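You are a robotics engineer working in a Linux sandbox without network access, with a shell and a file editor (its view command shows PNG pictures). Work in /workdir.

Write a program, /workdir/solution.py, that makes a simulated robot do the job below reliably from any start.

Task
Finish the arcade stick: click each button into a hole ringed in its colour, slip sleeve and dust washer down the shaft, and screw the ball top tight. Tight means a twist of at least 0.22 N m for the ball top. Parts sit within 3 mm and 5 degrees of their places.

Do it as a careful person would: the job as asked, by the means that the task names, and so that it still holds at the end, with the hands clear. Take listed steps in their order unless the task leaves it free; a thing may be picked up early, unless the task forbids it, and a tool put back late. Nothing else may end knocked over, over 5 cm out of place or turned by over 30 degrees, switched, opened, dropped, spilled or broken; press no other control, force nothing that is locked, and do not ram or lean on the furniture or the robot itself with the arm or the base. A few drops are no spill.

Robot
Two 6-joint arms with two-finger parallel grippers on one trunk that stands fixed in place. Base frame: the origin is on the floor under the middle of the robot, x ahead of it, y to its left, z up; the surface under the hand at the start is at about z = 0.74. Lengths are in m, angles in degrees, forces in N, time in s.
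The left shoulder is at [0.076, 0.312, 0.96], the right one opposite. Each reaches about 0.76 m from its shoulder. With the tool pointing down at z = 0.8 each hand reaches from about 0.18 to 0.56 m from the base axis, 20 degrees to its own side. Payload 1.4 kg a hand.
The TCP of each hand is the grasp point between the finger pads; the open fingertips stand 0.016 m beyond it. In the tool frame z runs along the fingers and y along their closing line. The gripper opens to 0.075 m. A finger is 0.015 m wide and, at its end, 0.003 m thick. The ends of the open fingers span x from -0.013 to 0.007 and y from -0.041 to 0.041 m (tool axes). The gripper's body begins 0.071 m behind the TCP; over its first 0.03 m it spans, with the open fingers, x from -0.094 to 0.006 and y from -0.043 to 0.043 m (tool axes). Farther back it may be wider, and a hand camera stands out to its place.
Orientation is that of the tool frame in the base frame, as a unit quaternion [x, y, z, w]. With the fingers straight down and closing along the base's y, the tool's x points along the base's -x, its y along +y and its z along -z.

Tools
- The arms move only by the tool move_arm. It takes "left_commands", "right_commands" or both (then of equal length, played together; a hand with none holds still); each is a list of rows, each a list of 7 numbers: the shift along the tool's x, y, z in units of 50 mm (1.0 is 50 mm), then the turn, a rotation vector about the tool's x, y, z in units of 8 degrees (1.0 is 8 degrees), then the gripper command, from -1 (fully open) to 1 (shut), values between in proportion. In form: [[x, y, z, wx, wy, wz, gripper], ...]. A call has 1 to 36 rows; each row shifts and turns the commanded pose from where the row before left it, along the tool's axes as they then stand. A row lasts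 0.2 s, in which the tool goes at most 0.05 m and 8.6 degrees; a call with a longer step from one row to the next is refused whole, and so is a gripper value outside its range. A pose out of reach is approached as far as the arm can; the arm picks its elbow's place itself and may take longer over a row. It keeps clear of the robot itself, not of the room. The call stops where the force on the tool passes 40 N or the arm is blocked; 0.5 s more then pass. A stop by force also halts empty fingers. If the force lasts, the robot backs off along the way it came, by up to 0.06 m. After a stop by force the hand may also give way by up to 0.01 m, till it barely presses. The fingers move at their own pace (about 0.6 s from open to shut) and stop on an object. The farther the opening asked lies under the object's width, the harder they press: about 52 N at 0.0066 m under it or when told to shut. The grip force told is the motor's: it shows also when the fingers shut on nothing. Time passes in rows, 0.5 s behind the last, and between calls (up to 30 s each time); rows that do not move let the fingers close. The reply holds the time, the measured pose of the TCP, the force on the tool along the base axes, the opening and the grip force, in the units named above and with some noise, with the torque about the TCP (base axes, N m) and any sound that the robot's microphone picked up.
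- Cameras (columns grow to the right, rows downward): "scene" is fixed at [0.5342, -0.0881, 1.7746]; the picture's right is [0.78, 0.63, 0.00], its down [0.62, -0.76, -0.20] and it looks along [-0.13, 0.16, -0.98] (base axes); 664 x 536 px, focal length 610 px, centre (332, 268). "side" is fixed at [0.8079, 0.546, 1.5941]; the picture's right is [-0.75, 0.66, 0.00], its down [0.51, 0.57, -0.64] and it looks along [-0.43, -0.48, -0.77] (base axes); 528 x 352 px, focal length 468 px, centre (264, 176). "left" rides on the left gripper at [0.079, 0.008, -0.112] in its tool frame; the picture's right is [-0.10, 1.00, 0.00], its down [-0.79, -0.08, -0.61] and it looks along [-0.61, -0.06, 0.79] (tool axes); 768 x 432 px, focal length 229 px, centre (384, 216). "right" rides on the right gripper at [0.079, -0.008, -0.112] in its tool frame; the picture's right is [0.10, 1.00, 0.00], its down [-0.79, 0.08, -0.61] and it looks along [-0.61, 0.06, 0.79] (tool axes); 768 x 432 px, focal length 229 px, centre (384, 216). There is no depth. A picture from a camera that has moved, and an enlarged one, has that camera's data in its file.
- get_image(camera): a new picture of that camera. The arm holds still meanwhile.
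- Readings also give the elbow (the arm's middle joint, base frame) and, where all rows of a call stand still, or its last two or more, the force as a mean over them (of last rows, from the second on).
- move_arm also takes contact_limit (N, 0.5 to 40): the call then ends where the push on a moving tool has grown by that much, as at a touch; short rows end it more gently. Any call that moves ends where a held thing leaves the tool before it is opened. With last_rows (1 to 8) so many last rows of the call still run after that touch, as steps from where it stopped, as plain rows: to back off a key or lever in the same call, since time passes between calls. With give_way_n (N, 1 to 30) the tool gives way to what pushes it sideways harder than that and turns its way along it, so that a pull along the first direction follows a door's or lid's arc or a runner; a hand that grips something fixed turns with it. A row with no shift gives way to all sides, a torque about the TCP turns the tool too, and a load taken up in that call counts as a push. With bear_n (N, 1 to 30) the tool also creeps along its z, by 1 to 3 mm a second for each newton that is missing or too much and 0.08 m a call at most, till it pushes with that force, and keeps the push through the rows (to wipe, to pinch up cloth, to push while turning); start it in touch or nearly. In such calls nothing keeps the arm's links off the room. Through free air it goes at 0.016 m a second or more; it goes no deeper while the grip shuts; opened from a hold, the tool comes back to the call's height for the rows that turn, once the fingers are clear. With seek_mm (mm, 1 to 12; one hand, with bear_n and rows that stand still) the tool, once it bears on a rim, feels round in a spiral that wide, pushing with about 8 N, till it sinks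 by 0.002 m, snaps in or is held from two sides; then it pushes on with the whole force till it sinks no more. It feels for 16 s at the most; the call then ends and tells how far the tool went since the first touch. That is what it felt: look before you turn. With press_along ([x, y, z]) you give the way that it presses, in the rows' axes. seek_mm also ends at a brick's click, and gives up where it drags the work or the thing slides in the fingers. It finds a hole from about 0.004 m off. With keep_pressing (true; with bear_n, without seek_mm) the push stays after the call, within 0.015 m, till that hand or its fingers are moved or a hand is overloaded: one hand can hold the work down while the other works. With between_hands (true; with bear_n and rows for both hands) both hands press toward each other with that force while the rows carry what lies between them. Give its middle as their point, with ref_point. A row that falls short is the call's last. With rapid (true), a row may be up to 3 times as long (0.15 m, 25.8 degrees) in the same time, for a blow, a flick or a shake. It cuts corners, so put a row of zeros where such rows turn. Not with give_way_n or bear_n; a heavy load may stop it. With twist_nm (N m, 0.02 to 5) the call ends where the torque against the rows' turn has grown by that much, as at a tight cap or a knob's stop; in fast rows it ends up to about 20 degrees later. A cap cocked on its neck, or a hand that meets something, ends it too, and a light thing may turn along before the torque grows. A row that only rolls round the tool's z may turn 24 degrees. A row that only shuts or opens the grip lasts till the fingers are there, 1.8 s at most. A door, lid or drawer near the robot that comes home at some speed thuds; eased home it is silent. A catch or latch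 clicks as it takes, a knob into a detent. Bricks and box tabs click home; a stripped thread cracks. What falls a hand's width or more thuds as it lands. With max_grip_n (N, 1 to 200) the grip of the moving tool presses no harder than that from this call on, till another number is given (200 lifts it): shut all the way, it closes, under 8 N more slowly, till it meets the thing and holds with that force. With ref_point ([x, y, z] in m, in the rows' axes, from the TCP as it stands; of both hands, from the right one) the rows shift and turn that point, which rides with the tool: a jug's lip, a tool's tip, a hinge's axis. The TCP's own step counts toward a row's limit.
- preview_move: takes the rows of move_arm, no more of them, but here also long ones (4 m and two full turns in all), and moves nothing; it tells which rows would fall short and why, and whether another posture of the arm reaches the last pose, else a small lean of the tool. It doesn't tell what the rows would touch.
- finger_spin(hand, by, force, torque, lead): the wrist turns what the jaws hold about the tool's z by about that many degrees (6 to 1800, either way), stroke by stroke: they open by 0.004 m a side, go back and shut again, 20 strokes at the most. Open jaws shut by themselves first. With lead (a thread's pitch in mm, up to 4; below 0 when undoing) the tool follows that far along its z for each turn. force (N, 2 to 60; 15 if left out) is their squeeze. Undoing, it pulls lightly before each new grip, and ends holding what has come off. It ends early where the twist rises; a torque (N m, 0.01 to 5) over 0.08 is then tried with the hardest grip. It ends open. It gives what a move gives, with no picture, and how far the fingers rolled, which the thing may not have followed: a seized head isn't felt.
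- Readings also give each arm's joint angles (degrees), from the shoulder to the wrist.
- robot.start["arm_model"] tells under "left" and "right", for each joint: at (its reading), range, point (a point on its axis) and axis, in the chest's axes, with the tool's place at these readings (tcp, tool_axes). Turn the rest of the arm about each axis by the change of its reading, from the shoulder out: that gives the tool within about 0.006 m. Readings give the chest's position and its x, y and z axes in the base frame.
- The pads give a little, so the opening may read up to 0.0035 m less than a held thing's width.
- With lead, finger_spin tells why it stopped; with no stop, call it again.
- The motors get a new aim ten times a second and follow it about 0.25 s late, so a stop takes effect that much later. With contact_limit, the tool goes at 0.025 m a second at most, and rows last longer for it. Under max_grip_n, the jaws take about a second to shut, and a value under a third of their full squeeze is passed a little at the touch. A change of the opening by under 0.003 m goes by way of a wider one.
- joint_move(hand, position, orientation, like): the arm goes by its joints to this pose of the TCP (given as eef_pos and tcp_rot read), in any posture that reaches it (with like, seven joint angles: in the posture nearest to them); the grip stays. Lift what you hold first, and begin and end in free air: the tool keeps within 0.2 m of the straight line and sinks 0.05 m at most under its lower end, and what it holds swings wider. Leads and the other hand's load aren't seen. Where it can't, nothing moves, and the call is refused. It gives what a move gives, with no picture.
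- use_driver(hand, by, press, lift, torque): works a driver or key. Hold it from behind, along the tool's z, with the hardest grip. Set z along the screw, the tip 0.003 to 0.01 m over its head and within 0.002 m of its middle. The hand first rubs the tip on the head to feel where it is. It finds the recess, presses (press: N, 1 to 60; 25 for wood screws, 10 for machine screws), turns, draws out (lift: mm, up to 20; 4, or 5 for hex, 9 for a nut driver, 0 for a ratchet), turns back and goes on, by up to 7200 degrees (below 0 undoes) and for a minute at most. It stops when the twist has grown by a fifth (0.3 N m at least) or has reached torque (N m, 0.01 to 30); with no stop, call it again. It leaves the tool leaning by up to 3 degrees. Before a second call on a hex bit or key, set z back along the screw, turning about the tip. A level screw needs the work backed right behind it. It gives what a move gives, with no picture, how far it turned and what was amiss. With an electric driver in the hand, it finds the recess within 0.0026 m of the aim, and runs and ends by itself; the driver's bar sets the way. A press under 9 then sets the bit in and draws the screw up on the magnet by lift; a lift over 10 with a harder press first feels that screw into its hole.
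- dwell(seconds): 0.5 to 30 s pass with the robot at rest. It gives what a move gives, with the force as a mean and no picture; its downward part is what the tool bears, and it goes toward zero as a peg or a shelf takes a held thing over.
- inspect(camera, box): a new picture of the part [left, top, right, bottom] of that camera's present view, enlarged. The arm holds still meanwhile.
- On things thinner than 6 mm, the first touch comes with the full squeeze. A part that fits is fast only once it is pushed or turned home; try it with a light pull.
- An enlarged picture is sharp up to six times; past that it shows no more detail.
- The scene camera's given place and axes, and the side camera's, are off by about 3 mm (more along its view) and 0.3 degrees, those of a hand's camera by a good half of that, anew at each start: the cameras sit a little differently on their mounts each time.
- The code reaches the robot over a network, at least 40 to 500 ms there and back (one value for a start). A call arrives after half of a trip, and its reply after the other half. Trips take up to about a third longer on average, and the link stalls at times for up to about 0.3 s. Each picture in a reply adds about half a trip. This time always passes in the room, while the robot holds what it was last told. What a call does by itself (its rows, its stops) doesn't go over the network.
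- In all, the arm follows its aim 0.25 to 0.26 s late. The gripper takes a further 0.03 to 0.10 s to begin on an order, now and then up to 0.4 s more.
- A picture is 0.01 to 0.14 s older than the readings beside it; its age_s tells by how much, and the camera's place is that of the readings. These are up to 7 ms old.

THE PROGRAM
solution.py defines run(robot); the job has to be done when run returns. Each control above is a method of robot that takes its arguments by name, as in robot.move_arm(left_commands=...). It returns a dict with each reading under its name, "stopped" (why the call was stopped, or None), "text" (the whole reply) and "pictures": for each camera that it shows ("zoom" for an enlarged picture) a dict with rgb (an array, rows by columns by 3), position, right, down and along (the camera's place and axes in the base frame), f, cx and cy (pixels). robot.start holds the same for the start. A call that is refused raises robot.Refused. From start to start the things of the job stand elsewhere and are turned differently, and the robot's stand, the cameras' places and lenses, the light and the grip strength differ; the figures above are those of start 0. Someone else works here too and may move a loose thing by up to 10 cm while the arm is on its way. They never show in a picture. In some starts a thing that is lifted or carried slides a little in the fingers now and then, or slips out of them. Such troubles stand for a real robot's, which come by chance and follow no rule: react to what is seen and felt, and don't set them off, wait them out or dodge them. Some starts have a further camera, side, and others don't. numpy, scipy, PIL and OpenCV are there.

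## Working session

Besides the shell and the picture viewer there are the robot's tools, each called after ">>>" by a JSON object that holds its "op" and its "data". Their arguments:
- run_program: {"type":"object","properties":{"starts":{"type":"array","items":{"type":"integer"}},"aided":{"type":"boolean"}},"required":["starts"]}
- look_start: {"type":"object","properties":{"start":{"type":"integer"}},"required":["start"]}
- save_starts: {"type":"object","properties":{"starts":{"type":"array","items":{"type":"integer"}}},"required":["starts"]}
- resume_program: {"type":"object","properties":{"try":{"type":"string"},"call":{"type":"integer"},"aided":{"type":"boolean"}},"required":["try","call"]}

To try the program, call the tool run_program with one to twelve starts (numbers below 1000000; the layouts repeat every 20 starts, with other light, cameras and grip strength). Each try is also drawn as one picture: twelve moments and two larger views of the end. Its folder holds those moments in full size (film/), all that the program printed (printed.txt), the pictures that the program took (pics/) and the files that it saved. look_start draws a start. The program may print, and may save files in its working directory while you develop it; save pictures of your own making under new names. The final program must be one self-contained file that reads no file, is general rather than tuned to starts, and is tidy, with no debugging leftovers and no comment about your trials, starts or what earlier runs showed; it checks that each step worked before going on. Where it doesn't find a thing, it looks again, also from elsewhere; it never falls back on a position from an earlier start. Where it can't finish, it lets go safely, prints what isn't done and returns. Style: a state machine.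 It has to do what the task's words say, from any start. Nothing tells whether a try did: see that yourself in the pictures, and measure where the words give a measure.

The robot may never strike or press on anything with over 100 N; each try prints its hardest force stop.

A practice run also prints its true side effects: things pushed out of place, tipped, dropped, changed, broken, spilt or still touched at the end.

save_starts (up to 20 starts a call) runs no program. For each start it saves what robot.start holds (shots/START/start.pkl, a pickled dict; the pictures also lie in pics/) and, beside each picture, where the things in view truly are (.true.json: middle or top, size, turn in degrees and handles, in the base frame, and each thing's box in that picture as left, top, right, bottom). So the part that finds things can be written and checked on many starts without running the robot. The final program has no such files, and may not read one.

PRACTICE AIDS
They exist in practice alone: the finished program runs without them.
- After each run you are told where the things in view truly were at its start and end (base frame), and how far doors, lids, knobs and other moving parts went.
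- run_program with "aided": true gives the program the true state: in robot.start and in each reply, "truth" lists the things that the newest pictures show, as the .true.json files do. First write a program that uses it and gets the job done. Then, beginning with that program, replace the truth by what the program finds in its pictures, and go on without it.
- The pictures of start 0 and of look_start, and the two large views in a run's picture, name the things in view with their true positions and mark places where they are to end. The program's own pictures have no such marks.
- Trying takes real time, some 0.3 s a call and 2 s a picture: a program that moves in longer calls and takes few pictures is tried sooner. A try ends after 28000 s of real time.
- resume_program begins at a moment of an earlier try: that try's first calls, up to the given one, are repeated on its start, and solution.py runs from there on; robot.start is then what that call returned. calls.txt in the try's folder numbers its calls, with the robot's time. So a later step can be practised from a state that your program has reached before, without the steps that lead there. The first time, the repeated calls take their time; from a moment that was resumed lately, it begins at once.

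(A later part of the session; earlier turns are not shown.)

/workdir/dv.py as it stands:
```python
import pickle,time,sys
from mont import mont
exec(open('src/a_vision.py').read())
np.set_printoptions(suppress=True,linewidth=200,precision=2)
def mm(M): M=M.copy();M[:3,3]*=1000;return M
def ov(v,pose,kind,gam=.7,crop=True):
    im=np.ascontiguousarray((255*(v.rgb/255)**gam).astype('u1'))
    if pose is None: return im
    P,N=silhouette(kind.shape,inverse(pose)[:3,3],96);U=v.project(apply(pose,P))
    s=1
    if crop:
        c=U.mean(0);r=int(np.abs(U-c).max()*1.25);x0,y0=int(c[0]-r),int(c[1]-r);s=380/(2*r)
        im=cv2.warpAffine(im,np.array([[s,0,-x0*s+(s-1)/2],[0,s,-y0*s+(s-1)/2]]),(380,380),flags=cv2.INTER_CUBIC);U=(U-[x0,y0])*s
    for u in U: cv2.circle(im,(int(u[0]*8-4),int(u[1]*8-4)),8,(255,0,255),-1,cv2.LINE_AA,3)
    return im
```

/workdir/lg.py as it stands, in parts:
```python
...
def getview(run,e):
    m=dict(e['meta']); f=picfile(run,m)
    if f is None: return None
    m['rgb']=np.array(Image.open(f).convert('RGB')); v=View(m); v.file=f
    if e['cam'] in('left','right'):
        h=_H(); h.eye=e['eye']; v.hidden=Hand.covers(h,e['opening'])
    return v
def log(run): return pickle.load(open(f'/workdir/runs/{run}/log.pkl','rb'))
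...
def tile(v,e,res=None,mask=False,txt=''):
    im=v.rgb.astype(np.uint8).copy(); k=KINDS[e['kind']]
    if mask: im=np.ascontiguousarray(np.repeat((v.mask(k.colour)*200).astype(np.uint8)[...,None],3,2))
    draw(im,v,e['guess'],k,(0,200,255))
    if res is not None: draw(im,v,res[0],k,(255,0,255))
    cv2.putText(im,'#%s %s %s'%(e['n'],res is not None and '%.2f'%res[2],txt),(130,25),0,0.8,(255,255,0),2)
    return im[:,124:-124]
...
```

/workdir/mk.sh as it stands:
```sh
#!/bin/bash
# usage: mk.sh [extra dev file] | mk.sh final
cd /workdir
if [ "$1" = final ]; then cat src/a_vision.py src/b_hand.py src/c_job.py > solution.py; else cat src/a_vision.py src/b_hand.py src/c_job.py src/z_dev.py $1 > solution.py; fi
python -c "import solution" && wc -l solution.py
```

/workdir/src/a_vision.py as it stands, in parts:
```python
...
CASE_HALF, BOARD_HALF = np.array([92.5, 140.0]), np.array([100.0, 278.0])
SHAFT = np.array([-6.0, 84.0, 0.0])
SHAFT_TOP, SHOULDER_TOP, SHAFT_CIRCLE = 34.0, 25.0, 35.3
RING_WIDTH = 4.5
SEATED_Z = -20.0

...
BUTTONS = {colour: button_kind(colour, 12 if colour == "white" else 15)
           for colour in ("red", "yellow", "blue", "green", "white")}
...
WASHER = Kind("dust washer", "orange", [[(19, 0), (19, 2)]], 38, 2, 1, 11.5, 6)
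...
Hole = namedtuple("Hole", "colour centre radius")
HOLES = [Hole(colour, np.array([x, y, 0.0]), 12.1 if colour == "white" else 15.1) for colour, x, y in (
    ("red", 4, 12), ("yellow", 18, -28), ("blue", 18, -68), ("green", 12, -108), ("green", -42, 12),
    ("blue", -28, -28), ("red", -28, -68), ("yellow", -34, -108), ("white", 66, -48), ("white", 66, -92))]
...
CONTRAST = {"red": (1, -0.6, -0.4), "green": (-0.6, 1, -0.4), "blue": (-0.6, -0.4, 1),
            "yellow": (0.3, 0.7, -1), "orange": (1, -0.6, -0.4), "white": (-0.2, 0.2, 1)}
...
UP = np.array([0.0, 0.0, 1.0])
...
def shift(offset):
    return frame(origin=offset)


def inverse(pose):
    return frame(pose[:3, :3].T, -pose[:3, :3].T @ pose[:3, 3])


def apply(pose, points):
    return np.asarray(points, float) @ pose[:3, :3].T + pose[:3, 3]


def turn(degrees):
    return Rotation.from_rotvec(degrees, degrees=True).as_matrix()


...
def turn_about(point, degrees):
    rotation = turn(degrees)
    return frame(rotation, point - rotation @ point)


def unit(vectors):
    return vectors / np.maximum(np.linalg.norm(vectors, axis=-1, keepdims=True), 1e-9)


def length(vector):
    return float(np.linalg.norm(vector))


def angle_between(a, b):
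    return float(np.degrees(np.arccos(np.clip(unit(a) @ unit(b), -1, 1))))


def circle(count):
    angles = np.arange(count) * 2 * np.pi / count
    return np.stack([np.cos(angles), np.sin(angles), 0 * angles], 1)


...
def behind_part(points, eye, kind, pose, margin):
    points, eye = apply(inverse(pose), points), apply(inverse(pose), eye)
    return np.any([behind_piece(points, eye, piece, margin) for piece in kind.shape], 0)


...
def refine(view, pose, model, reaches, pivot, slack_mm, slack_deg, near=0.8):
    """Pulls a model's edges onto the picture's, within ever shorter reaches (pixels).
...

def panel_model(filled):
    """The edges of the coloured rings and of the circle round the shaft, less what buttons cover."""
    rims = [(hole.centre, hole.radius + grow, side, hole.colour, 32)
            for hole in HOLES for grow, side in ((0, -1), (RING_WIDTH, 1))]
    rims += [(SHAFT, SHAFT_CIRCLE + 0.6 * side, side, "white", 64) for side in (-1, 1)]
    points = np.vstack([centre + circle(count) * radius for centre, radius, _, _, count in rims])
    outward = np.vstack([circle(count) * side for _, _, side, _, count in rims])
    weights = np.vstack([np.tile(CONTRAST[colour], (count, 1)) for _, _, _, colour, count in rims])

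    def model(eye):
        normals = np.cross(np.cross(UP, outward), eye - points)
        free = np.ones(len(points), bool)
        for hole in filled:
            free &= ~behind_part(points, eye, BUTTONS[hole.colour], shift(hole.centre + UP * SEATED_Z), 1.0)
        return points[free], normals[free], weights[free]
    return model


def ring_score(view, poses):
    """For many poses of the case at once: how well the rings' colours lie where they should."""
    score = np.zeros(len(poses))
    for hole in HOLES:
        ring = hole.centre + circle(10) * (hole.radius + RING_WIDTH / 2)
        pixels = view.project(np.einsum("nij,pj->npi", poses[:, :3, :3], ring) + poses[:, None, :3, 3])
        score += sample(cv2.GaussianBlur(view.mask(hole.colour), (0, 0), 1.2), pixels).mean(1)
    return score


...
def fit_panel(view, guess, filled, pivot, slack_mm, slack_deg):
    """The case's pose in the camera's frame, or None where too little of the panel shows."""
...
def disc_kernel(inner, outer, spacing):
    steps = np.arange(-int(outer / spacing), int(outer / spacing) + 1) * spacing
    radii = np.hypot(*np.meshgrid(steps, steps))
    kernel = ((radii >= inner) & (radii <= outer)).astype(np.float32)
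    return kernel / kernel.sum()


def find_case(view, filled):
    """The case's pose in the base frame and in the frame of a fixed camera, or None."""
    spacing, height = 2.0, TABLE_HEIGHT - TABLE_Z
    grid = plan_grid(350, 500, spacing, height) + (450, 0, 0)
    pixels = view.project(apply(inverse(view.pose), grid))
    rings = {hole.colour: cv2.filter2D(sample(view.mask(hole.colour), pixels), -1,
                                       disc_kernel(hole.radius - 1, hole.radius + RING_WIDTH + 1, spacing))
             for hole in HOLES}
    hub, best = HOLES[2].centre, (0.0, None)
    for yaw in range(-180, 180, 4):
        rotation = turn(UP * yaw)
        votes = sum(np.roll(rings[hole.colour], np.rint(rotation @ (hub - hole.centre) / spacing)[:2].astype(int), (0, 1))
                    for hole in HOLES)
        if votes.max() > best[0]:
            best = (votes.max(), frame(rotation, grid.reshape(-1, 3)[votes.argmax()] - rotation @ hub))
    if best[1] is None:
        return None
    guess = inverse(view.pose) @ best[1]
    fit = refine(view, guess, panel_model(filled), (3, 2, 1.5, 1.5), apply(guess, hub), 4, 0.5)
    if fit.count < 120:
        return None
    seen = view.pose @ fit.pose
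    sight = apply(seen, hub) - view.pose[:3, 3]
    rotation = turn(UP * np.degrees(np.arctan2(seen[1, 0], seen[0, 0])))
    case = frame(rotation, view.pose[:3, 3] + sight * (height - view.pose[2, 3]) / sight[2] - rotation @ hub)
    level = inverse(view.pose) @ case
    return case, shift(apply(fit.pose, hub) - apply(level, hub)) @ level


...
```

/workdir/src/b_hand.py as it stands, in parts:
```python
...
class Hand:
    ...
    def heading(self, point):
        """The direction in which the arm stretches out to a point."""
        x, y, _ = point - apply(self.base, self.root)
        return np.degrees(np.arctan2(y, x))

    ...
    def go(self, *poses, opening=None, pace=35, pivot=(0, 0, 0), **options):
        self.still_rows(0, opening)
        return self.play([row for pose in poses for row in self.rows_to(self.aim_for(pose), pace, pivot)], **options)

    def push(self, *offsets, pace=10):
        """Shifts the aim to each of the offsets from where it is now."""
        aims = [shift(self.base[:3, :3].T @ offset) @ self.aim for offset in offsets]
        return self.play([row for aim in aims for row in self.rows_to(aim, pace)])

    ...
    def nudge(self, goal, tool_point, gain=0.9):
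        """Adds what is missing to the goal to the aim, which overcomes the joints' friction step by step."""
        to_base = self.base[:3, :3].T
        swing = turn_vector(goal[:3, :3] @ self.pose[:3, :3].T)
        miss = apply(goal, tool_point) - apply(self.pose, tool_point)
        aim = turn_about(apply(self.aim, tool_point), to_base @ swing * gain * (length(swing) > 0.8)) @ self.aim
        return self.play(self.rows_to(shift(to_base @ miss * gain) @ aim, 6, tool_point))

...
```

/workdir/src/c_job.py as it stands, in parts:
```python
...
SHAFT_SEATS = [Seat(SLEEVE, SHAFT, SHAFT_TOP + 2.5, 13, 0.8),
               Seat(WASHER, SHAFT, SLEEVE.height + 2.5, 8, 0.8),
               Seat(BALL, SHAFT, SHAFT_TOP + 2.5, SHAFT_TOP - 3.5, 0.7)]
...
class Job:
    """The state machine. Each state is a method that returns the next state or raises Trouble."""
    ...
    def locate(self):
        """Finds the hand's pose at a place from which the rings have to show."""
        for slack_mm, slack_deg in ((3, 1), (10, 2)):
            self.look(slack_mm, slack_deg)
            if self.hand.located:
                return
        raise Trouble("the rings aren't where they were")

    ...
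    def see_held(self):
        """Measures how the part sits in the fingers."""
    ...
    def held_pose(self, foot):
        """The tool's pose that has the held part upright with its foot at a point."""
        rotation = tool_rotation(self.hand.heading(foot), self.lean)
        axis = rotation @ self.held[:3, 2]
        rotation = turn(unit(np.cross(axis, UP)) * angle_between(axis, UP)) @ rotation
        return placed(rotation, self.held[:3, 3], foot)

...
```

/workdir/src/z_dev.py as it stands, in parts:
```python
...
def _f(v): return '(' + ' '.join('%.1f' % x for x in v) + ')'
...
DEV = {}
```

View /workdir/start0/pics/000_scene.png

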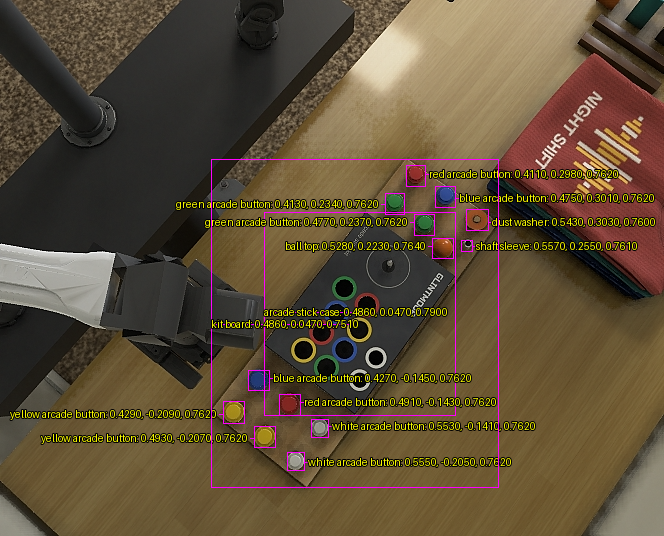

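```bash
cd /workdir && cat t26.py; cat t12.py; cat mont.py; ls runs/012_start20; ls shots/0 shots/0/pics; cat shots/0/pics/*scene*.true.json | head -c 3500
```

```text
from lg import *
import random
random.seed(0)
# bundle: per-rim centre offset and radius
rims=[[h.centre.copy(),h.radius+g,s,h.colour,i] for i,h in enumerate(HOLES) for g,s in((0,-1),(RING_WIDTH,1))]+[[SHAFT.copy(),SHAFT_CIRCLE+.6*s,s,'white',10] for s in(-1,1)]
data=[]
for run in ('013_start22','013_start25','013_start29','013_start35','012_start20','012_start23','012_start21','012_start22'):
    es=[e for e in log(run) if e['t']=='panel' and e['r'] and len(e['filled'])<3 and e['r'][1]>330]
    es=es[:1]+random.sample(es[1:],min(len(es)-1,9))
    for e in es:
        v=getview(run,e); pose=e['r'][0]; eye=inverse(pose)[:3,3]; rows=[]
        f=v.hidden
        if e['held'] is not None: v.hidden=lambda p:f(p)|(np.linalg.norm(np.cross(unit(p),apply(inverse(e['eye'])@e['held'],UP*10)),axis=1)<24)
        for j,(c,r,s,col,i) in enumerate(rims):
            if i in e['filled']: continue
            cir=circle(48); P=c+cir*r; N=np.cross(np.cross(UP,cir*s),eye-P); seen=v.shows(apply(pose,P))
            if seen.sum()<3: continue
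            n=unit((N[seen]@pose[:3,:3].T)[:,:2]); px=v.project(apply(pose,P[seen]))
            off,found=v.edges(px,n,np.tile(CONTRAST[col],(len(px),1)),2.5)
            for a,b,cc in zip((px+off[:,None]*n)[found],n[found],cir[seen][found]): rows.append([j,*a,*b,*cc])
        data.append((v,pose,np.array(rows)))
print(len(data))
C=np.array([r[0] for r in rims]); Rr=np.array([r[1] for r in rims]); idx=np.array([r[4] for r in rims])
def res(v,pose,rows,d):
    j=rows[:,0].astype(int); P=C[j]+np.column_stack([d[:22].reshape(11,2)[idx[j]],0*j])+rows[:,5:8]*(Rr[j]+d[22:][j])[:,None]
    return ((rows[:,1:3]-v.project(apply(pose,P)))*rows[:,3:5]).sum(1),apply(pose,P)
d=np.zeros(44); poses=[p for _,p,_ in data]
for it in range(8):
    H=np.eye(44)*1e-2; g=-d*1e-2; store=[];tot=[]
    for k in range(20): H[k,k]+=30; g[k]-=30*d[k]
    for (v,_,rows),pose in zip(data,poses):
        r,P=res(v,pose,rows,d); w=1/(1+(r/.5)**2)**2; piv=P.mean(0)
        A=v.slopes(P,rows[:,3:5],piv); B=np.stack([(r-res(v,pose,rows,d+np.eye(44)[k]*.01)[0])/.01 for k in range(44)],1)
        Ai=np.linalg.inv(A.T@(A*w[:,None])); AB=A.T@(B*w[:,None]); Ar=A.T@(w*r)
        H+=B.T@(B*w[:,None])-AB.T@Ai@AB; g+=B.T@(w*r)-AB.T@Ai@Ar; store.append((Ai,AB,Ar,piv)); tot.append(np.median(abs(r)))
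    st=np.linalg.solve(H,g); d+=st
    for i,(Ai,AB,Ar,piv) in enumerate(store):
        s=Ai@(Ar-AB@st); poses[i]=shift(s[:3])@turn_about(piv,np.degrees(s[3:]))@poses[i]
    print(np.mean(tot))
print(d[:22].reshape(11,2).T); print(d[22:].reshape(11,2).T)
from dv import *
import json
from collections import defaultdict
KN={**{c+' arcade button':k for c,k in BUTTONS.items()},'shaft sleeve':SLEEVE,'dust washer':WASHER,'ball top':BALL}
E=[];pos=defaultdict(list)
for s in range(20):
    st=pickle.load(open(f'shots/{s}/start.pkl','rb'))
    T={}
    for cam in('scene','side','left','right'):
        for x in json.load(open(f'shots/{s}/pics/000_{cam}.true.json'))['things']: T[(x['name'],tuple(x['centre']))]=x
    T=list(T.values());cs=[x for x in T if x['name']=='arcade stick case'][0];C=frame(turn([0,0,cs['yaw']+90]),[cs['centre'][0]*1e3,cs['centre'][1]*1e3,798])
    for cam in sys.argv[1:]:
        v=View(st['pictures'][cam]);t=time.time();r=find_case(v,[])
        if r is None: print(s,cam,'NO CASE');continue
        d=inverse(C)@r[0];E.append([*d[:2,3],turn_vector(d[:3,:3])[2]]);o=''
        for n,k in KN.items():
            tr=[apply(inverse(C),np.array(x['centre'])*1e3) for x in T if x['name']==n];F=find_loose(v,r[1],k,[]);o+=' | '+n[:4]
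            for sc,p in F:
                dd=[length((p-q)[:2]) for q in tr]
                if dd and min(dd)<12: o+=' %.2f'%sc;q=tr.pop(int(np.argmin(dd)));pos[n].append((p-q)[:2])
                else: o+=' FALSE%.2f%s'%(sc,p.astype(int))
            o+=' MISS'*len(tr)
        print(s,cam,'%.1f'%(time.time()-t),o)
print(np.mean(E,0),np.std(E,0))
for n in pos: print(n,np.mean(pos[n],0),np.std(pos[n],0))
import sys
from PIL import Image
def mont(files,out,cols=2,scale=1):
    ims=[Image.open(f).convert('RGB') if isinstance(f,str) else Image.fromarray(f) for f in files]
    ims=[i.resize((int(i.width*scale),int(i.height*scale)),Image.LANCZOS) for i in ims]
    w=max(i.width for i in ims);h=max(i.height for i in ims)
    M=Image.new('RGB',(w*cols,h*((len(ims)+cols-1)//cols)))
    for j,i in enumerate(ims): M.paste(i,(w*(j%cols),h*(j//cols)))
    M.save(out)
if __name__=='__main__':
    mont(sys.argv[4:],sys.argv[1],int(sys.argv[2]),float(sys.argv[3]))
calls.txt
film
film.png
log.pkl
pics
printed.txt
snap
solution.py
shots/0:
pics
start.pkl

shots/0/pics:
000_left.json
000_left.png
000_left.true.json
000_right.json
000_right.png
000_right.true.json
000_scene.json
000_scene.png
000_scene.true.json
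000_side.json
000_side.png
000_side.true.json
{"time_s": 0.0, "things": [{"name": "arcade stick case", "centre": [0.486, 0.047, 0.79], "size": [0.28, 0.185, 0.084], "yaw": -88.0, "tilt": 0, "foot_top_z": [0.748, 0.832], "box": [264, 212, 455, 415]}, {"name": "shaft sleeve", "centre": [0.557, 0.255, 0.761], "size": [0.014, 0.014, 0.026], "yaw": 92.0, "tilt": 0, "foot_top_z": [0.748, 0.774], "box": [461, 240, 472, 251]}, {"name": "dust washer", "centre": [0.543, 0.303, 0.76], "size": [0.038, 0.038, 0.002], "yaw": 92.0, "tilt": 0, "foot_top_z": [0.759, 0.761], "box": [466, 209, 488, 230]}, {"name": "red arcade button", "centre": [0.491, -0.143, 0.762], "size": [0.033, 0.033, 0.028], "yaw": 92.0, "tilt": 0, "foot_top_z": [0.748, 0.775], "box": [279, 394, 300, 415]}, {"name": "green arcade button", "centre": [0.413, 0.234, 0.762], "size": [0.033, 0.033, 0.028], "yaw": 92.0, "tilt": 0, "foot_top_z": [0.748, 0.775], "box": [385, 193, 404, 214]}, {"name": "yellow arcade button", "centre": [0.429, -0.209, 0.762], "size": [0.033, 0.033, 0.028], "yaw": 92.0, "tilt": 0, "foot_top_z": [0.748, 0.775], "box": [223, 401, 244, 423]}, {"name": "blue arcade button", "centre": [0.475, 0.301, 0.762], "size": [0.033, 0.033, 0.028], "yaw": 92.0, "tilt": 0, "foot_top_z": [0.748, 0.775], "box": [435, 186, 455, 207]}, {"name": "blue arcade button", "centre": [0.427, -0.145, 0.762], "size": [0.033, 0.033, 0.028], "yaw": 92.0, "tilt": 0, "foot_top_z": [0.748, 0.775], "box": [248, 370, 269, 390]}, {"name": "red arcade button", "centre": [0.411, 0.298, 0.762], "size": [0.033, 0.033, 0.028], "yaw": 92.0, "tilt": 0, "foot_top_z": [0.748, 0.775], "box": [406, 165, 425, 186]}, {"name": "green arcade button", "centre": [0.477, 0.237, 0.762], "size": [0.033, 0.033, 0.028], "yaw": 92.0, "tilt": 0, "foot_top_z":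 [0.748, 0.775], "box": [414, 214, 434, 235]}, {"name": "yellow arcade button", "centre": [0.493, -0.207, 0.762], "size": [0.033, 0.033, 0.028], "yaw": 92.0, "tilt": 0, "foot_top_z": [0.748, 0.775], "box": [254, 426, 275, 447]}, {"name": "white arcade button", "centre": [0.553, -0.141, 0.762], "size": [0.027, 0.027, 0.028], "yaw": 92.0, "tilt": 0, "foot_top_z": [0.748, 0.775], "box": [311, 419, 328, 437]}, {"name": "white arcade button", "centre": [0.555, -0.205, 0.762], "size": [0.027, 0.027, 0.028], "yaw": 92.0, "tilt": 0, "foot_top_z": [0.748, 0.775], "box": [287, 452, 304, 470]}, {"name": "ball top", "centre": [0.528, 0.223, 0.764], "size": [0.034, 0.035, 0.033], "yaw": 92.0, "tilt": 0, "foot_top_z": [0.748, 0.781], "box": [432, 238, 453, 258]}, {"name": "kit board", "centre": [0.486, 0.047, 0.751], "size": [0.556, 0.2, 0.023], "yaw": -88.0, "tilt": 0, "foot_top_z": [0.74, 0.763], "box": [211, 159, 498, 487]}]}
```

```bash
cd /workdir && cp -r src src_bak2 && python - <<'EOF'
import re
p='src/a_vision.py'; s=open(p).read()
s=s.replace('''SHAFT = np.array([-6.0, 84.0, 0.0])
SHAFT_TOP, SHOULDER_TOP, SHAFT_CIRCLE = 34.0, 25.0, 35.3
RING_WIDTH = 4.5
''','''SHAFT = np.array([-6.0, 85.0, 0.0])
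SHAFT_TOP, SHOULDER_TOP = 34.0, 25.0
SHAFT_CIRCLE = (34.55, 36.25)
RING_WIDTH = 5.3
''')
s=s.replace('12.1 if colour == "white" else 15.1','11.6 if colour == "white" else 14.6')
old=s[s.index('def panel_model(filled):'):s.index('def ring_score')]
new='''def panel_model(filled):
    """The edges of the coloured rings and of the circle round the shaft, less what buttons cover."""
    rings = [(hole.centre, (hole.radius, hole.radius + RING_WIDTH), hole.colour) for hole in HOLES]
    rings.append((SHAFT, SHAFT_CIRCLE, "white"))

    def model(eye):
        rims = []
        for centre, radii, colour in rings:
            for radius, side in zip(radii, (-1, 1)):
                radial = circle(int(np.clip(280 * radius / length(eye - centre), 28, 64)))
                rims.append(np.hstack([centre + radial * radius, radial * side, np.tile(CONTRAST[colour], (len(radial), 1))]))
        points, outward, weights = np.split(np.vstack(rims), 3, axis=1)
        free = np.ones(len(points), bool)
        for hole in filled:
            free &= ~behind_part(points, eye, BUTTONS[hole.colour], shift(hole.centre + UP * SEATED_Z), 1.0)
        return points[free], np.cross(np.cross(UP, outward), eye - points)[free], weights[free]
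    return model


'''
s=s.replace(old,new)
s=s.replace('disc_kernel(hole.radius - 1, hole.radius + RING_WIDTH + 1, spacing)','disc_kernel(hole.radius - 0.5, hole.radius + RING_WIDTH + 0.7, spacing)')
s=s.replace('fit.count < 120','fit.count < 105')
open(p,'w').write(s)
EOF
cat > t27.py <<'EOF'
from lg import *
import time,multiprocessing as mp
cv2.setNumThreads(1)
def one(job):
    run,e=job
    v=getview(run,e); filled=[HOLES[i] for i in e['filled']]
    if e['held'] is not None:
        f=v.hidden; v.hidden=lambda p:f(p)|(np.linalg.norm(np.cross(unit(p),apply(inverse(e['eye'])@e['held'],UP*12)),axis=1)<21)
    t=time.time()
    fit=refine(v,e['guess'],panel_model(filled),(6,4,3,2,1.5),e['pivot'],*e['a']); 
    r=fit_panel(v,e['guess'],filled,e['pivot'],*e['a'])
    d=None
    if r and e['r']: d=apply(inverse(r.pose),e['pivot'])-apply(inverse(e['r'][0]),e['pivot'])
    return run,e['n'],r and r[1:],e['r'] and e['r'][1:],d,fit[1:],time.time()-t,apply(inverse(e['guess']),e['pivot']),len(filled)
if __name__=='__main__':
    jobs=[(run,e) for run in sys.argv[1:] for e in log(run) if e['t']=='panel']
    res=mp.Pool(2).map(one,jobs,8)
    ok=[r for r in res if r[2] and r[3]]
    print(len(res),'new',np.percentile([r[2] for r in ok],[0,2,10,50],axis=0).T,'old',np.percentile([r[3] for r in ok],[0,2,10,50],axis=0).T,'t',np.mean([r[6] for r in res]))
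    for r in res:
        if not r[2] or not r[3] or np.linalg.norm(r[4])>2.5: print(r)
    for nm,sel in(('shaft',lambda p:p[1]>50),('holes',lambda p:p[1]<=50)):
        D=np.array([r[4] for r in ok if sel(r[7])]); print(nm,D.mean(0),D.std(0))
EOF
python t27.py 012_start20 012_start21 012_start22 012_start23
```

```text
502 new [[138.   173.   190.   300.  ]
 [  0.66   0.72   0.8    0.91]] old [[156.   193.   204.   322.  ]
 [  0.55   0.69   0.75   0.84]] t 0.036498349026379835
('012_start20', 371, (238, 0.68), None, None, (237, 0.6771428571428572), 0.31760120391845703, array([ 61.87, -48.66,  39.34]), 8)
('012_start20', 372, (240, 0.6857142857142857), None, None, (240, 0.6857142857142857), 0.317840576171875, array([ 61.87, -48.66,  39.36]), 8)
shaft [-0.29  1.08  0.9 ] [0.3  0.2  0.31]
holes [-0.35 -0.07  0.33] [0.16 0.34 0.32]
```

```bash
cd /workdir && cat > src/x4.py <<'EOF'
def _i(job): job.todo = list(SHAFT_SEATS[:2])
DEV['init'] = _i
_lu = Job.line_up
def _line_up(s):
    if s.seat.kind is not WASHER: return _lu(s)
    h = s.hand; hd = h.heading(SHAFT); R = turn(UP * hd); out, side = R[:, 0], R[:, 1]
    def goal(off, z, tilt):
        foot = SHAFT + out * off[0] + side * off[1] + UP * z
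        return turn_about(foot, -side * tilt) @ s.held_pose(foot)
    def foot(): return R.T @ s.foot()
    def ax(): return (R.T @ (h.pose @ s.held)[:3, 2])[:2] * 57.3
    for off, tilt in (((-2, 0), 9), ((-2, 1.3), 9), ((-2, -1.3), 9), ((-3, 0), 14), ((-3, 1.3), 14), ((-3, -1.3), 14), ((-1, 0), 9), ((-3.2, 0), 9)):
        s.locate()
        for k in range(6):
            h.nudge(goal(off, 29 if k else 33, tilt), s.held[:3, 3]); s.locate()
            if length(foot()[:2] - off) < 0.8 and foot()[2] < 30.5: break
        tr = [_f(foot())]
        h.nudge(goal(off, 23, tilt), s.held[:3, 3], 1.0); s.locate(); tr.append(_f(foot()))
        for k in range(3):
            h.push(out * 2.5 - UP * 1.5, pace=2); s.locate(); tr.append(_f(foot()))
            if foot()[2] < 22: break
        tr.append('level')
        h.nudge(goal(foot()[:2], 18, 0), s.held[:3, 3], 1.0); s.locate(); tr.append(_f(foot()))
        ok = foot()[2] < 22
        h.go(s.held_pose(SHAFT + UP * 40), pace=8); a = s.held[:3, 2].copy(); s.see_held()
        print('RESULT', off, tilt, ' '.join(tr), ok, 'turned %.1f' % angle_between(a, s.held[:3, 2]))
    return s.finish
_line_up.__name__ = 'line_up'
Job.line_up = _line_up
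EOF
./mk.sh src/x4.py
```

```text
1400 solution.py
```

>>> {"op": "run_program", "data": {"starts": [22,25,29,35]}}

```text
start 22: the program ran to its end; ended at 173 s after 220 calls; force stops 0; side effects: none; picture: runs/014_start22/film.png
truly, at the start (base frame, m): arcade stick case middle [0.481, -0.024, 0.79], turned -88.0 degrees; shaft sleeve middle [0.551, 0.184, 0.761], turned 92.0 degrees; dust washer middle [0.537, 0.232, 0.76], turned 92.0 degrees; red arcade button middle [0.487, -0.214, 0.762], turned 92.0 degrees; green arcade button middle [0.408, 0.163, 0.762], turned 92.0 degrees; yellow arcade button middle [0.426, -0.281, 0.762], turned 92.0 degrees; blue arcade button middle [0.469, 0.229, 0.762], turned 92.0 degrees; blue arcade button middle [0.423, -0.217, 0.762], turned 92.0 degrees; red arcade button middle [0.405, 0.227, 0.762], turned 92.0 degrees; green arcade button middle [0.472, 0.165, 0.762], turned 92.0 degrees; yellow arcade button middle [0.49, -0.278, 0.762], turned 92.0 degrees; white arcade button middle [0.549, -0.212, 0.762], turned 92.0 degrees; white arcade button middle [0.552, -0.276, 0.762], turned 92.0 degrees; ball top middle [0.522, 0.152, 0.764], turned 92.0 degrees
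truly, at the end (base frame, m): arcade stick case middle [0.482, -0.025, 0.79], turned -88.0 degrees; shaft sleeve middle [0.473, 0.06, 0.811], turned 62.0 degrees; dust washer middle [0.47, 0.059, 0.821], turned 81.0 degrees; red arcade button middle [0.487, -0.214, 0.762], turned 92.0 degrees; green arcade button middle [0.408, 0.163, 0.762], turned 92.0 degrees; yellow arcade button middle [0.426, -0.281, 0.762], turned 92.0 degrees; blue arcade button middle [0.469, 0.229, 0.762], turned 92.0 degrees; blue arcade button middle [0.423, -0.217, 0.762], turned 92.0 degrees; red arcade button middle [0.405, 0.227, 0.762], turned 92.0 degrees; green arcade button middle [0.472, 0.165, 0.762], turned 92.0 degrees; yellow arcade button middle [0.49, -0.278, 0.762], turned 92.0 degrees; white arcade button middle [0.549, -0.212, 0.762], turned 92.0 degrees; white arcade button middle [0.552, -0.276, 0.762], turned 92.0 degrees; ball top middle [0.522, 0.152, 0.764], turned 92.0 degrees

start 25: the program ran to its end; ended at 140 s after 214 calls; force stops 0; side effects: none; picture: runs/014_start25/film.png
truly, at the start (base frame, m): arcade stick case middle [0.44, 0.034, 0.79], turned -93.0 degrees; shaft sleeve middle [0.528, 0.234, 0.761], turned 87.0 degrees; dust washer middle [0.518, 0.284, 0.76], turned 87.0 degrees; red arcade button middle [0.429, -0.156, 0.762], turned 87.0 degrees; green arcade button middle [0.383, 0.227, 0.762], turned 87.0 degrees; yellow arcade button middle [0.362, -0.217, 0.762], turned 87.0 degrees; blue arcade button middle [0.45, 0.287, 0.762], turned 87.0 degrees; blue arcade button middle [0.365, -0.153, 0.762], turned 87.0 degrees; red arcade button middle [0.387, 0.29, 0.762], turned 87.0 degrees; green arcade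 button middle [0.447, 0.223, 0.762], turned 87.0 degrees; yellow arcade button middle [0.426, -0.22, 0.762], turned 87.0 degrees; white arcade button middle [0.491, -0.159, 0.762], turned 87.0 degrees; white arcade button middle [0.488, -0.223, 0.762], turned 87.0 degrees; ball top middle [0.497, 0.206, 0.764], turned 87.0 degrees
truly, at the end (base frame, m): arcade stick case middle [0.44, 0.033, 0.79], turned -93.0 degrees; shaft sleeve middle [0.438, 0.119, 0.811], turned 62.0 degrees; dust washer middle [0.438, 0.119, 0.799], turned 63.0 degrees; red arcade button middle [0.429, -0.156, 0.762], turned 87.0 degrees; green arcade button middle [0.384, 0.226, 0.762], turned 87.0 degrees; yellow arcade button middle [0.362, -0.217, 0.762], turned 87.0 degrees; blue arcade button middle [0.451, 0.287, 0.762], turned 87.0 degrees; blue arcade button middle [0.365, -0.153, 0.762], turned 87.0 degrees; red arcade button middle [0.387, 0.29, 0.762], turned 87.0 degrees; green arcade button middle [0.448, 0.223, 0.762], turned 87.0 degrees; yellow arcade button middle [0.426, -0.22, 0.762], turned 87.0 degrees; white arcade button middle [0.491, -0.159, 0.762], turned 87.0 degrees; white arcade button middle [0.488, -0.223, 0.762], turned 87.0 degrees; ball top middle [0.497, 0.206, 0.764], turned 87.0 degrees

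start 29: the program ran to its end; ended at 187 s after 200 calls; force stops 0; side effects: none; picture: runs/014_start29/film.png
truly, at the start (base frame, m): arcade stick case middle [0.395, 0.04, 0.79], turned -84.0 degrees; shaft sleeve middle [0.452, 0.252, 0.761], turned 96.0 degrees; dust washer middle [0.435, 0.3, 0.76], turned 96.0 degrees; red arcade button middle [0.413, -0.149, 0.762], turned 96.0 degrees; green arcade button middle [0.31, 0.223, 0.762], turned 96.0 degrees; yellow arcade button middle [0.356, -0.219, 0.762], turned 96.0 degrees; blue arcade button middle [0.367, 0.293, 0.762], turned 96.0 degrees; blue arcade button middle [0.349, -0.155, 0.762], turned 96.0 degrees; red arcade button middle [0.304, 0.286, 0.762], turned 96.0 degrees; green arcade button middle [0.374, 0.229, 0.762], turned 96.0 degrees; yellow arcade button middle [0.42, -0.212, 0.762], turned 96.0 degrees; white arcade button middle [0.475, -0.142, 0.762], turned 96.0 degrees; white arcade button middle [0.481, -0.206, 0.762], turned 96.0 degrees; ball top middle [0.425, 0.22, 0.764], turned 96.0 degrees; kit board middle [0.395, 0.04, 0.751], turned -84.0 degrees
truly, at the end (base frame, m): arcade stick case middle [0.396, 0.04, 0.79], turned -84.0 degrees; shaft sleeve middle [0.381, 0.124, 0.811], turned 67.0 degrees; dust washer middle [0.381, 0.124, 0.821], turned 67.0 degrees; red arcade button middle [0.413, -0.149, 0.762], turned 96.0 degrees; green arcade button middle [0.311, 0.223, 0.762], turned 96.0 degrees; yellow arcade button middle [0.356, -0.219, 0.762], turned 96.0 degrees; blue arcade button middle [0.368, 0.293, 0.762], turned 96.0 degrees; blue arcade button middle [0.35, -0.155, 0.762], turned 96.0 degrees; red arcade button middle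 [0.304, 0.286, 0.762], turned 96.0 degrees; green arcade button middle [0.374, 0.229, 0.762], turned 96.0 degrees; yellow arcade button middle [0.42, -0.213, 0.762], turned 96.0 degrees; white arcade button middle [0.475, -0.143, 0.762], turned 96.0 degrees; white arcade button middle [0.482, -0.206, 0.762], turned 96.0 degrees; ball top middle [0.426, 0.219, 0.764], turned 96.0 degrees; red t-shirt middle [0.627, 0.503, 0.809], its own corners (two of the hem, then the upper outer ends) [[0.785, 0.544, 0.798], [0.783, 0.453, 0.8], [0.68, 0.402, 0.809], [0.684, 0.602, 0.808]], the middle of its top edge [0.807, 0.499, 0.785], 28% lying open; teal t-shirt middle [0.627, 0.503, 0.789], its own corners (two of the hem, then the upper outer ends) [[0.785, 0.544, 0.786], [0.783, 0.453, 0.787], [0.68, 0.402, 0.788], [0.684, 0.602, 0.788]], the middle of its top edge [0.81, 0.499, 0.781], 29% lying open

start 35: the program ran to its end; ended at 233 s after 220 calls; force stops 0; side effects: none; picture: runs/014_start35/film.png
truly, at the start (base frame, m): arcade stick case middle [0.484, -0.049, 0.79], turned -85.0 degrees; shaft sleeve middle [0.544, 0.162, 0.761], turned 95.0 degrees; dust washer middle [0.527, 0.209, 0.76], turned 95.0 degrees; red arcade button middle [0.499, -0.239, 0.762], turned 95.0 degrees; green arcade button middle [0.402, 0.134, 0.762], turned 95.0 degrees; yellow arcade button middle [0.44, -0.308, 0.762], turned 95.0 degrees; blue arcade button middle [0.46, 0.204, 0.762], turned 95.0 degrees; blue arcade button middle [0.435, -0.244, 0.762], turned 95.0 degrees; red arcade button middle [0.396, 0.198, 0.762], turned 95.0 degrees; green arcade button middle [0.465, 0.14, 0.762], turned 95.0 degrees; yellow arcade button middle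 [0.504, -0.303, 0.762], turned 95.0 degrees; white arcade button middle [0.56, -0.233, 0.762], turned 95.0 degrees; white arcade button middle [0.566, -0.297, 0.762], turned 95.0 degrees; ball top middle [0.516, 0.129, 0.764], turned 95.0 degrees; orange block middle [0.48, 0.727, 0.77], turned -90.0 degrees; frame bar middle [0.57, 0.619, 0.749], turned -180.0 degrees
truly, at the end (base frame, m): arcade stick case middle [0.484, -0.05, 0.79], turned -85.0 degrees; shaft sleeve middle [0.471, 0.034, 0.811], turned 71.0 degrees; dust washer middle [0.469, 0.035, 0.821], turned 71.0 degrees; red arcade button middle [0.499, -0.239, 0.762], turned 95.0 degrees; green arcade button middle [0.402, 0.134, 0.762], turned 95.0 degrees; yellow arcade button middle [0.441, -0.308, 0.762], turned 95.0 degrees; blue arcade button middle [0.46, 0.203, 0.762], turned 95.0 degrees; blue arcade button middle [0.435, -0.245, 0.762], turned 95.0 degrees; red arcade button middle [0.396, 0.198, 0.762], turned 95.0 degrees; green arcade button middle [0.466, 0.14, 0.762], turned 95.0 degrees; yellow arcade button middle [0.504, -0.303, 0.762], turned 95.0 degrees; white arcade button middle [0.561, -0.234, 0.762], turned 95.0 degrees; white arcade button middle [0.566, -0.297, 0.762], turned 95.0 degrees; ball top middle [0.517, 0.129, 0.764], turned 95.0 degrees
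```

```bash
cd /workdir && for r in runs/014*; do echo $r; grep -E 'RESULT|Setback|Trace|placed' $r/printed.txt; done
```

```text
runs/014_start22
    placed 0 -> -1.264748030980229
RESULT (-2, 0) 9 (-2.5 -0.6 29.8) (0.7 -0.6 29.0) (0.8 -0.6 23.8) (1.2 -0.6 21.8) level (1.4 -0.4 18.1) True turned 0.1
RESULT (-2, 1.3) 9 (-2.6 1.5 30.2) (0.9 1.7 29.4) (2.3 1.8 27.3) (3.5 2.1 27.3) (3.6 2.1 27.3) level (4.3 2.1 26.0) False turned 0.1
RESULT (-2, -1.3) 9 (-1.8 -1.1 30.4) (-1.2 -1.3 26.3) (-0.8 -1.3 25.8) (0.1 -1.2 25.7) (1.0 -0.7 25.6) level (1.1 -0.9 13.0) True turned 0.0
RESULT (-3, 0) 14 (-0.8 0.2 31.2) (-1.8 0.3 25.2) (-1.3 0.3 25.1) (-0.1 0.3 23.9) (1.1 0.7 16.4) level (1.1 1.1 16.7) True turned 0.0
RESULT (-3, 1.3) 14 (-2.7 1.5 29.2) (-2.4 0.9 25.0) (-1.5 0.2 24.8) (0.4 0.4 20.3) level (1.4 0.0 14.2) True turned 0.0
RESULT (-3, -1.3) 14 (-3.8 -1.5 29.7) (-0.5 -2.2 29.9) (-0.3 -2.6 26.9) (-0.0 -2.6 27.0) (0.5 -2.6 27.1) level (2.6 -2.7 25.6) False turned 0.0
RESULT (-1, 0) 9 (-1.8 0.2 29.1) (0.4 0.3 27.0) (-0.1 0.3 22.6) (1.3 0.4 20.2) level (1.4 0.3 18.6) True turned 0.0
RESULT (-3.2, 0) 9 (-3.7 0.4 29.1) (-0.3 0.3 29.6) (-0.3 -0.8 27.6) (1.8 -1.0 27.0) (2.6 -1.1 27.0) level (3.6 -1.0 25.7) False turned 0.0
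runs/014_start25
    placed 0 -> 0.18791692388521142
RESULT (-2, 0) 9 (-2.3 0.4 29.4) (-0.1 0.7 27.9) (0.1 0.7 25.2) (1.0 0.7 21.8) level (1.3 0.6 20.8) True turned 0.1
RESULT (-2, 1.3) 9 (-1.6 1.2 30.1) (-1.3 1.1 26.7) (0.1 1.1 25.5) (0.9 1.0 23.0) (1.1 0.8 19.8) level (1.5 0.4 19.1) True turned 0.0
RESULT (-2, -1.3) 9 (-1.6 -1.2 30.2) (1.2 -1.2 27.1) (1.2 -1.4 26.8) (1.4 -1.4 26.7) (1.6 -1.4 26.7) level (2.3 -1.4 25.5) False turned 0.2
RESULT (-3, 0) 14 (-3.0 -0.4 29.6) (-0.7 -0.3 27.5) (-0.4 0.4 24.6) (0.9 0.5 21.5) level (1.3 1.0 20.8) True turned 0.0
RESULT (-3, 1.3) 14 (-3.1 1.7 30.2) (-0.8 1.7 27.1) (0.1 1.7 27.1) (0.6 1.6 27.1) (0.9 1.6 27.0) level (1.2 1.5 25.5) False turned 0.1
RESULT (-3, -1.3) 14 (-3.1 -1.7 29.7) (0.9 -1.6 27.3) (1.1 -1.6 27.3) (1.3 -1.6 27.3) (1.5 -1.7 27.2) level (2.6 -1.6 25.4) False turned 0.2
RESULT (-1, 0) 9 (-1.3 0.4 29.9) (2.5 0.5 28.1) (2.4 0.6 27.1) (2.8 0.6 27.0) (3.1 0.6 26.9) level (3.6 0.6 25.5) False turned 0.2
RESULT (-3.2, 0) 9 (-3.2 0.1 29.8) (-0.2 0.1 26.6) (-0.1 0.1 23.9) (1.5 0.0 21.3) level (1.5 -0.2 20.1) True turned 0.0
runs/014_start29
    placed 0 -> -1.1468147933210275
RESULT (-2, 0) 9 (-2.4 0.6 28.5) (-1.6 0.6 26.7) (1.3 0.3 25.0) (1.3 0.3 22.9) (1.3 0.3 20.0) level (1.6 0.3 19.7) True turned 0.1
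RESULT (-2, 1.3) 9 (-2.3 1.1 28.3) (-0.6 1.7 26.0) (-0.3 1.5 25.9) (0.1 1.3 25.8) (0.5 1.0 25.7) level (1.0 0.7 25.2) False turned 0.2
RESULT (-2, -1.3) 9 (-2.2 -1.8 29.6) (0.1 -1.7 26.5) (0.4 -1.7 26.6) (0.7 -1.8 26.4) (0.9 -1.8 26.4) level (1.6 -1.7 25.4) False turned 0.2
RESULT (-3, 0) 14 (-3.4 0.4 30.2) (-1.1 1.0 26.7) (-1.4 0.7 25.2) (-0.5 0.4 24.4) (1.3 0.4 20.0) level (1.4 1.0 19.3) True turned 0.0
RESULT (-3, 1.3) 14 (-3.2 0.8 30.0) (0.1 2.3 27.1) (0.3 2.1 26.8) (0.6 1.8 26.7) (0.7 1.4 26.6) level (1.3 1.3 25.3) False turned 0.4
RESULT (-3, -1.3) 14 (-3.1 -1.2 29.0) (-1.5 -1.6 26.7) (-1.0 -1.4 26.3) (-0.7 -1.3 26.2) (1.1 -0.7 22.9) level (1.7 0.2 16.8) True turned 0.0
RESULT (-1, 0) 9 (-0.7 -0.5 29.4) (0.9 -0.3 27.0) (0.3 -0.2 23.5) (1.6 -0.2 22.3) (1.6 -0.1 19.4) level (1.7 0.0 19.6) True turned 0.0
RESULT (-3.2, 0) 9 (-3.4 -0.7 28.5) (-1.7 -0.5 26.9) (-2.1 -0.4 25.1) (-1.8 -0.2 25.0) (1.5 -0.4 19.5) level (1.6 0.7 19.6) True turned 0.0
runs/014_start35
    placed 0 -> 0.09713133365107751
RESULT (-2, 0) 9 (-2.1 -0.1 28.9) (0.3 0.0 29.1) (1.4 0.6 27.8) (4.0 0.8 27.3) (4.7 0.9 27.3) level (4.9 0.9 25.9) False turned 0.1
RESULT (-2, 1.3) 9 (-1.8 0.7 29.8) (0.5 1.5 29.4) (0.2 1.5 26.5) (0.7 1.4 26.5) (0.8 1.3 26.4) level (3.7 1.3 25.8) False turned 0.0
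RESULT (-2, -1.3) 9 (-1.5 -0.7 29.4) (-1.5 -0.8 25.6) (-0.6 -0.8 25.8) (1.1 -0.9 24.1) (1.1 -0.8 21.4) level (1.3 -0.8 20.5) True turned 0.0
RESULT (-3, 0) 14 (-3.1 -0.6 30.3) (-1.6 0.4 28.2) (-0.2 0.6 25.7) (1.3 0.6 24.3) (1.3 0.6 23.2) level (1.6 0.5 20.7) True turned 0.0
RESULT (-3, 1.3) 14 (-3.5 0.8 29.7) (0.9 1.2 28.7) (1.4 1.7 27.7) (2.1 1.8 27.7) (2.3 1.8 27.7) level (3.4 1.9 25.5) False turned 0.1
RESULT (-3, -1.3) 14 (-2.8 -1.6 29.4) (-0.0 -1.6 30.2) (-0.3 -1.6 26.7) (0.3 -1.6 26.8) (0.5 -1.5 26.8) level (3.5 -1.5 25.6) False turned 0.0
RESULT (-1, 0) 9 (-0.5 0.3 29.6) (1.9 0.4 28.3) (1.7 0.4 26.9) (3.1 0.5 27.0) (3.9 0.5 27.0) level (3.9 0.5 25.6) False turned 0.1
RESULT (-3.2, 0) 9 (-3.1 0.1 29.1) (-1.1 -0.6 26.6) (-1.0 -0.6 25.2) (0.4 -0.6 21.2) level (1.4 -0.5 20.8) True turned 0.0
```

```bash
cd /workdir && for r in runs/014*; do echo $r; awk '/== .* line_up sleeve/{f=1} /== .* plan/{f=0} f' $r/printed.txt | grep -E '==|FOOT|placed' | cut -c1-150; done
```

```text
runs/014_start22
== #29 line_up sleeve left (-6.0 85.0) lean 17 swing 0 tries 0
    #30 pnp 627 1.00 jump(-0.3 -0.2 -0.6) 0.3 FOOT(-0.6 0.0 44.6)(-0.9 0.9)
    #32 pnp 620 1.00 jump(0.4 0.3 0.3) 0.1 FOOT(0.8 -0.2 40.6)(-0.5 0.4)
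    #34 pnp 623 1.00 jump(0.2 0.5 -0.5) 0.2 FOOT(1.5 -0.7 39.6)(-0.7 0.6)
    #36 pnp 609 1.00 jump(-0.2 -0.5 0.3) 0.2 FOOT(-0.9 1.1 34.8)(0.1 -0.0)
    #38 pnp 615 1.00 jump(0.2 0.5 0.6) 0.2 FOOT(0.5 0.2 36.2)(0.0 0.0)
== #39 insert sleeve left (-6.0 85.0) lean 17 swing 0 tries 0
    #41 pnp 600 1.00 jump(-0.1 0.1 -0.3) 0.2 FOOT(0.1 -0.5 30.0)(-0.5 0.0)
    #43 pnp 583 1.00 jump(-0.2 -0.1 -0.4) 0.0 FOOT(0.1 -0.4 20.3)(-0.5 -0.0)
    #45 pnp 575 1.00 jump(0.2 -0.1 0.2) 0.0 FOOT(-0.1 -0.2 13.2)(-0.5 -0.0)
== #45 let_down sleeve left (-6.0 85.0) lean 17 swing 0 tries 0
    placed 0 -> -1.264748030980229
runs/014_start25
== #29 line_up sleeve left (-6.0 85.0) lean 10 swing 0 tries 0
    #30 pnp 649 1.00 jump(-0.4 -0.7 0.8) 0.6 FOOT(-0.5 -1.6 46.4)(-1.7 1.9)
    #32 pnp 649 1.00 jump(0.4 0.5 0.6) 0.1 FOOT(1.2 0.3 43.8)(-1.0 0.7)
    #34 pnp 644 1.00 jump(-0.2 -0.3 0.3) 0.0 FOOT(-0.6 0.1 35.5)(0.3 -0.2)
== #35 insert sleeve left (-6.0 85.0) lean 10 swing 0 tries 0
    #37 pnp 635 1.00 jump(-0.2 -0.1 -0.0) 0.0 FOOT(0.2 -0.2 29.6)(-0.4 -0.0)
    #39 pnp 634 1.00 jump(0.3 0.5 0.3) 0.0 FOOT(0.3 -0.2 23.0)(-0.4 -0.0)
    #41 pnp 633 1.00 jump(-0.0 0.1 -0.0) 0.0 FOOT(-0.4 0.1 10.6)(-0.2 -0.1)
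== #41 let_down sleeve left (-6.0 85.0) lean 10 swing 0 tries 0
    placed 0 -> 0.18791692388521142
runs/014_start29
== #23 line_up sleeve left (-6.0 85.0) lean 10 swing 0 tries 0
    #24 pnp 571 1.00 jump(0.2 -0.8 1.7) 0.2 FOOT(-1.9 -0.8 48.4)(-0.0 2.7)
    #26 pnp 564 1.00 jump(-0.0 0.3 0.2) 0.2 FOOT(0.8 1.0 38.7)(-0.6 0.2)
    #28 pnp 561 1.00 jump(0.2 -0.0 0.1) 0.0 FOOT(0.3 -0.1 38.6)(-0.6 0.2)
    #31 pnp 554 1.00 jump(-0.7 -0.8 0.1) 0.2 FOOT(-0.6 -0.7 35.0)(-0.3 -0.1)
== #31 insert sleeve left (-6.0 85.0) lean 10 swing 0 tries 0
    #33 pnp 554 1.00 jump(-0.3 -0.3 0.2) 0.1 FOOT(1.1 -1.6 29.7)(-0.5 -0.0)
    #35 pnp 535 1.00 jump(0.0 -0.0 -0.1) 0.0 FOOT(-0.4 -0.1 19.7)(-0.5 -0.1)
    #37 pnp 526 1.00 jump(-0.2 0.1 -0.0) 0.0 FOOT(0.2 0.5 12.5)(-0.4 -0.2)
== #37 let_down sleeve left (-6.0 85.0) lean 10 swing 0 tries 0
    placed 0 -> -1.1468147933210275
runs/014_start35
== #29 line_up sleeve left (-6.0 85.0) lean 17 swing 0 tries 0
    #30 pnp 590 1.00 jump(-0.2 -0.9 0.2) 0.3 FOOT(-0.6 -0.1 45.0)(-0.1 0.3)
    #32 pnp 596 1.00 jump(0.2 -0.2 -0.2) 0.1 FOOT(1.4 -2.1 42.3)(-0.5 0.6)
    #34 pnp 568 1.00 jump(-0.2 -0.2 0.1) 0.0 FOOT(-1.3 0.4 34.7)(0.0 0.0)
    #36 pnp 571 1.00 jump(-0.0 -0.2 0.0) 0.0 FOOT(-0.5 -0.2 35.4)(-0.0 0.1)
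== #37 insert sleeve left (-6.0 85.0) lean 17 swing 0 tries 0
    #39 pnp 564 1.00 jump(0.1 0.2 0.2) 0.0 FOOT(0.7 -0.2 28.5)(-0.1 0.1)
    #41 pnp 551 1.00 jump(0.2 -0.0 0.1) 0.0 FOOT(0.1 0.2 21.6)(-0.1 0.1)
    #43 pnp 531 1.00 jump(0.2 0.0 0.0) 0.0 FOOT(0.5 -0.1 12.8)(-0.0 0.1)
== #43 let_down sleeve left (-6.0 85.0) lean 17 swing 0 tries 0
    placed 0 -> 0.09713133365107751
```

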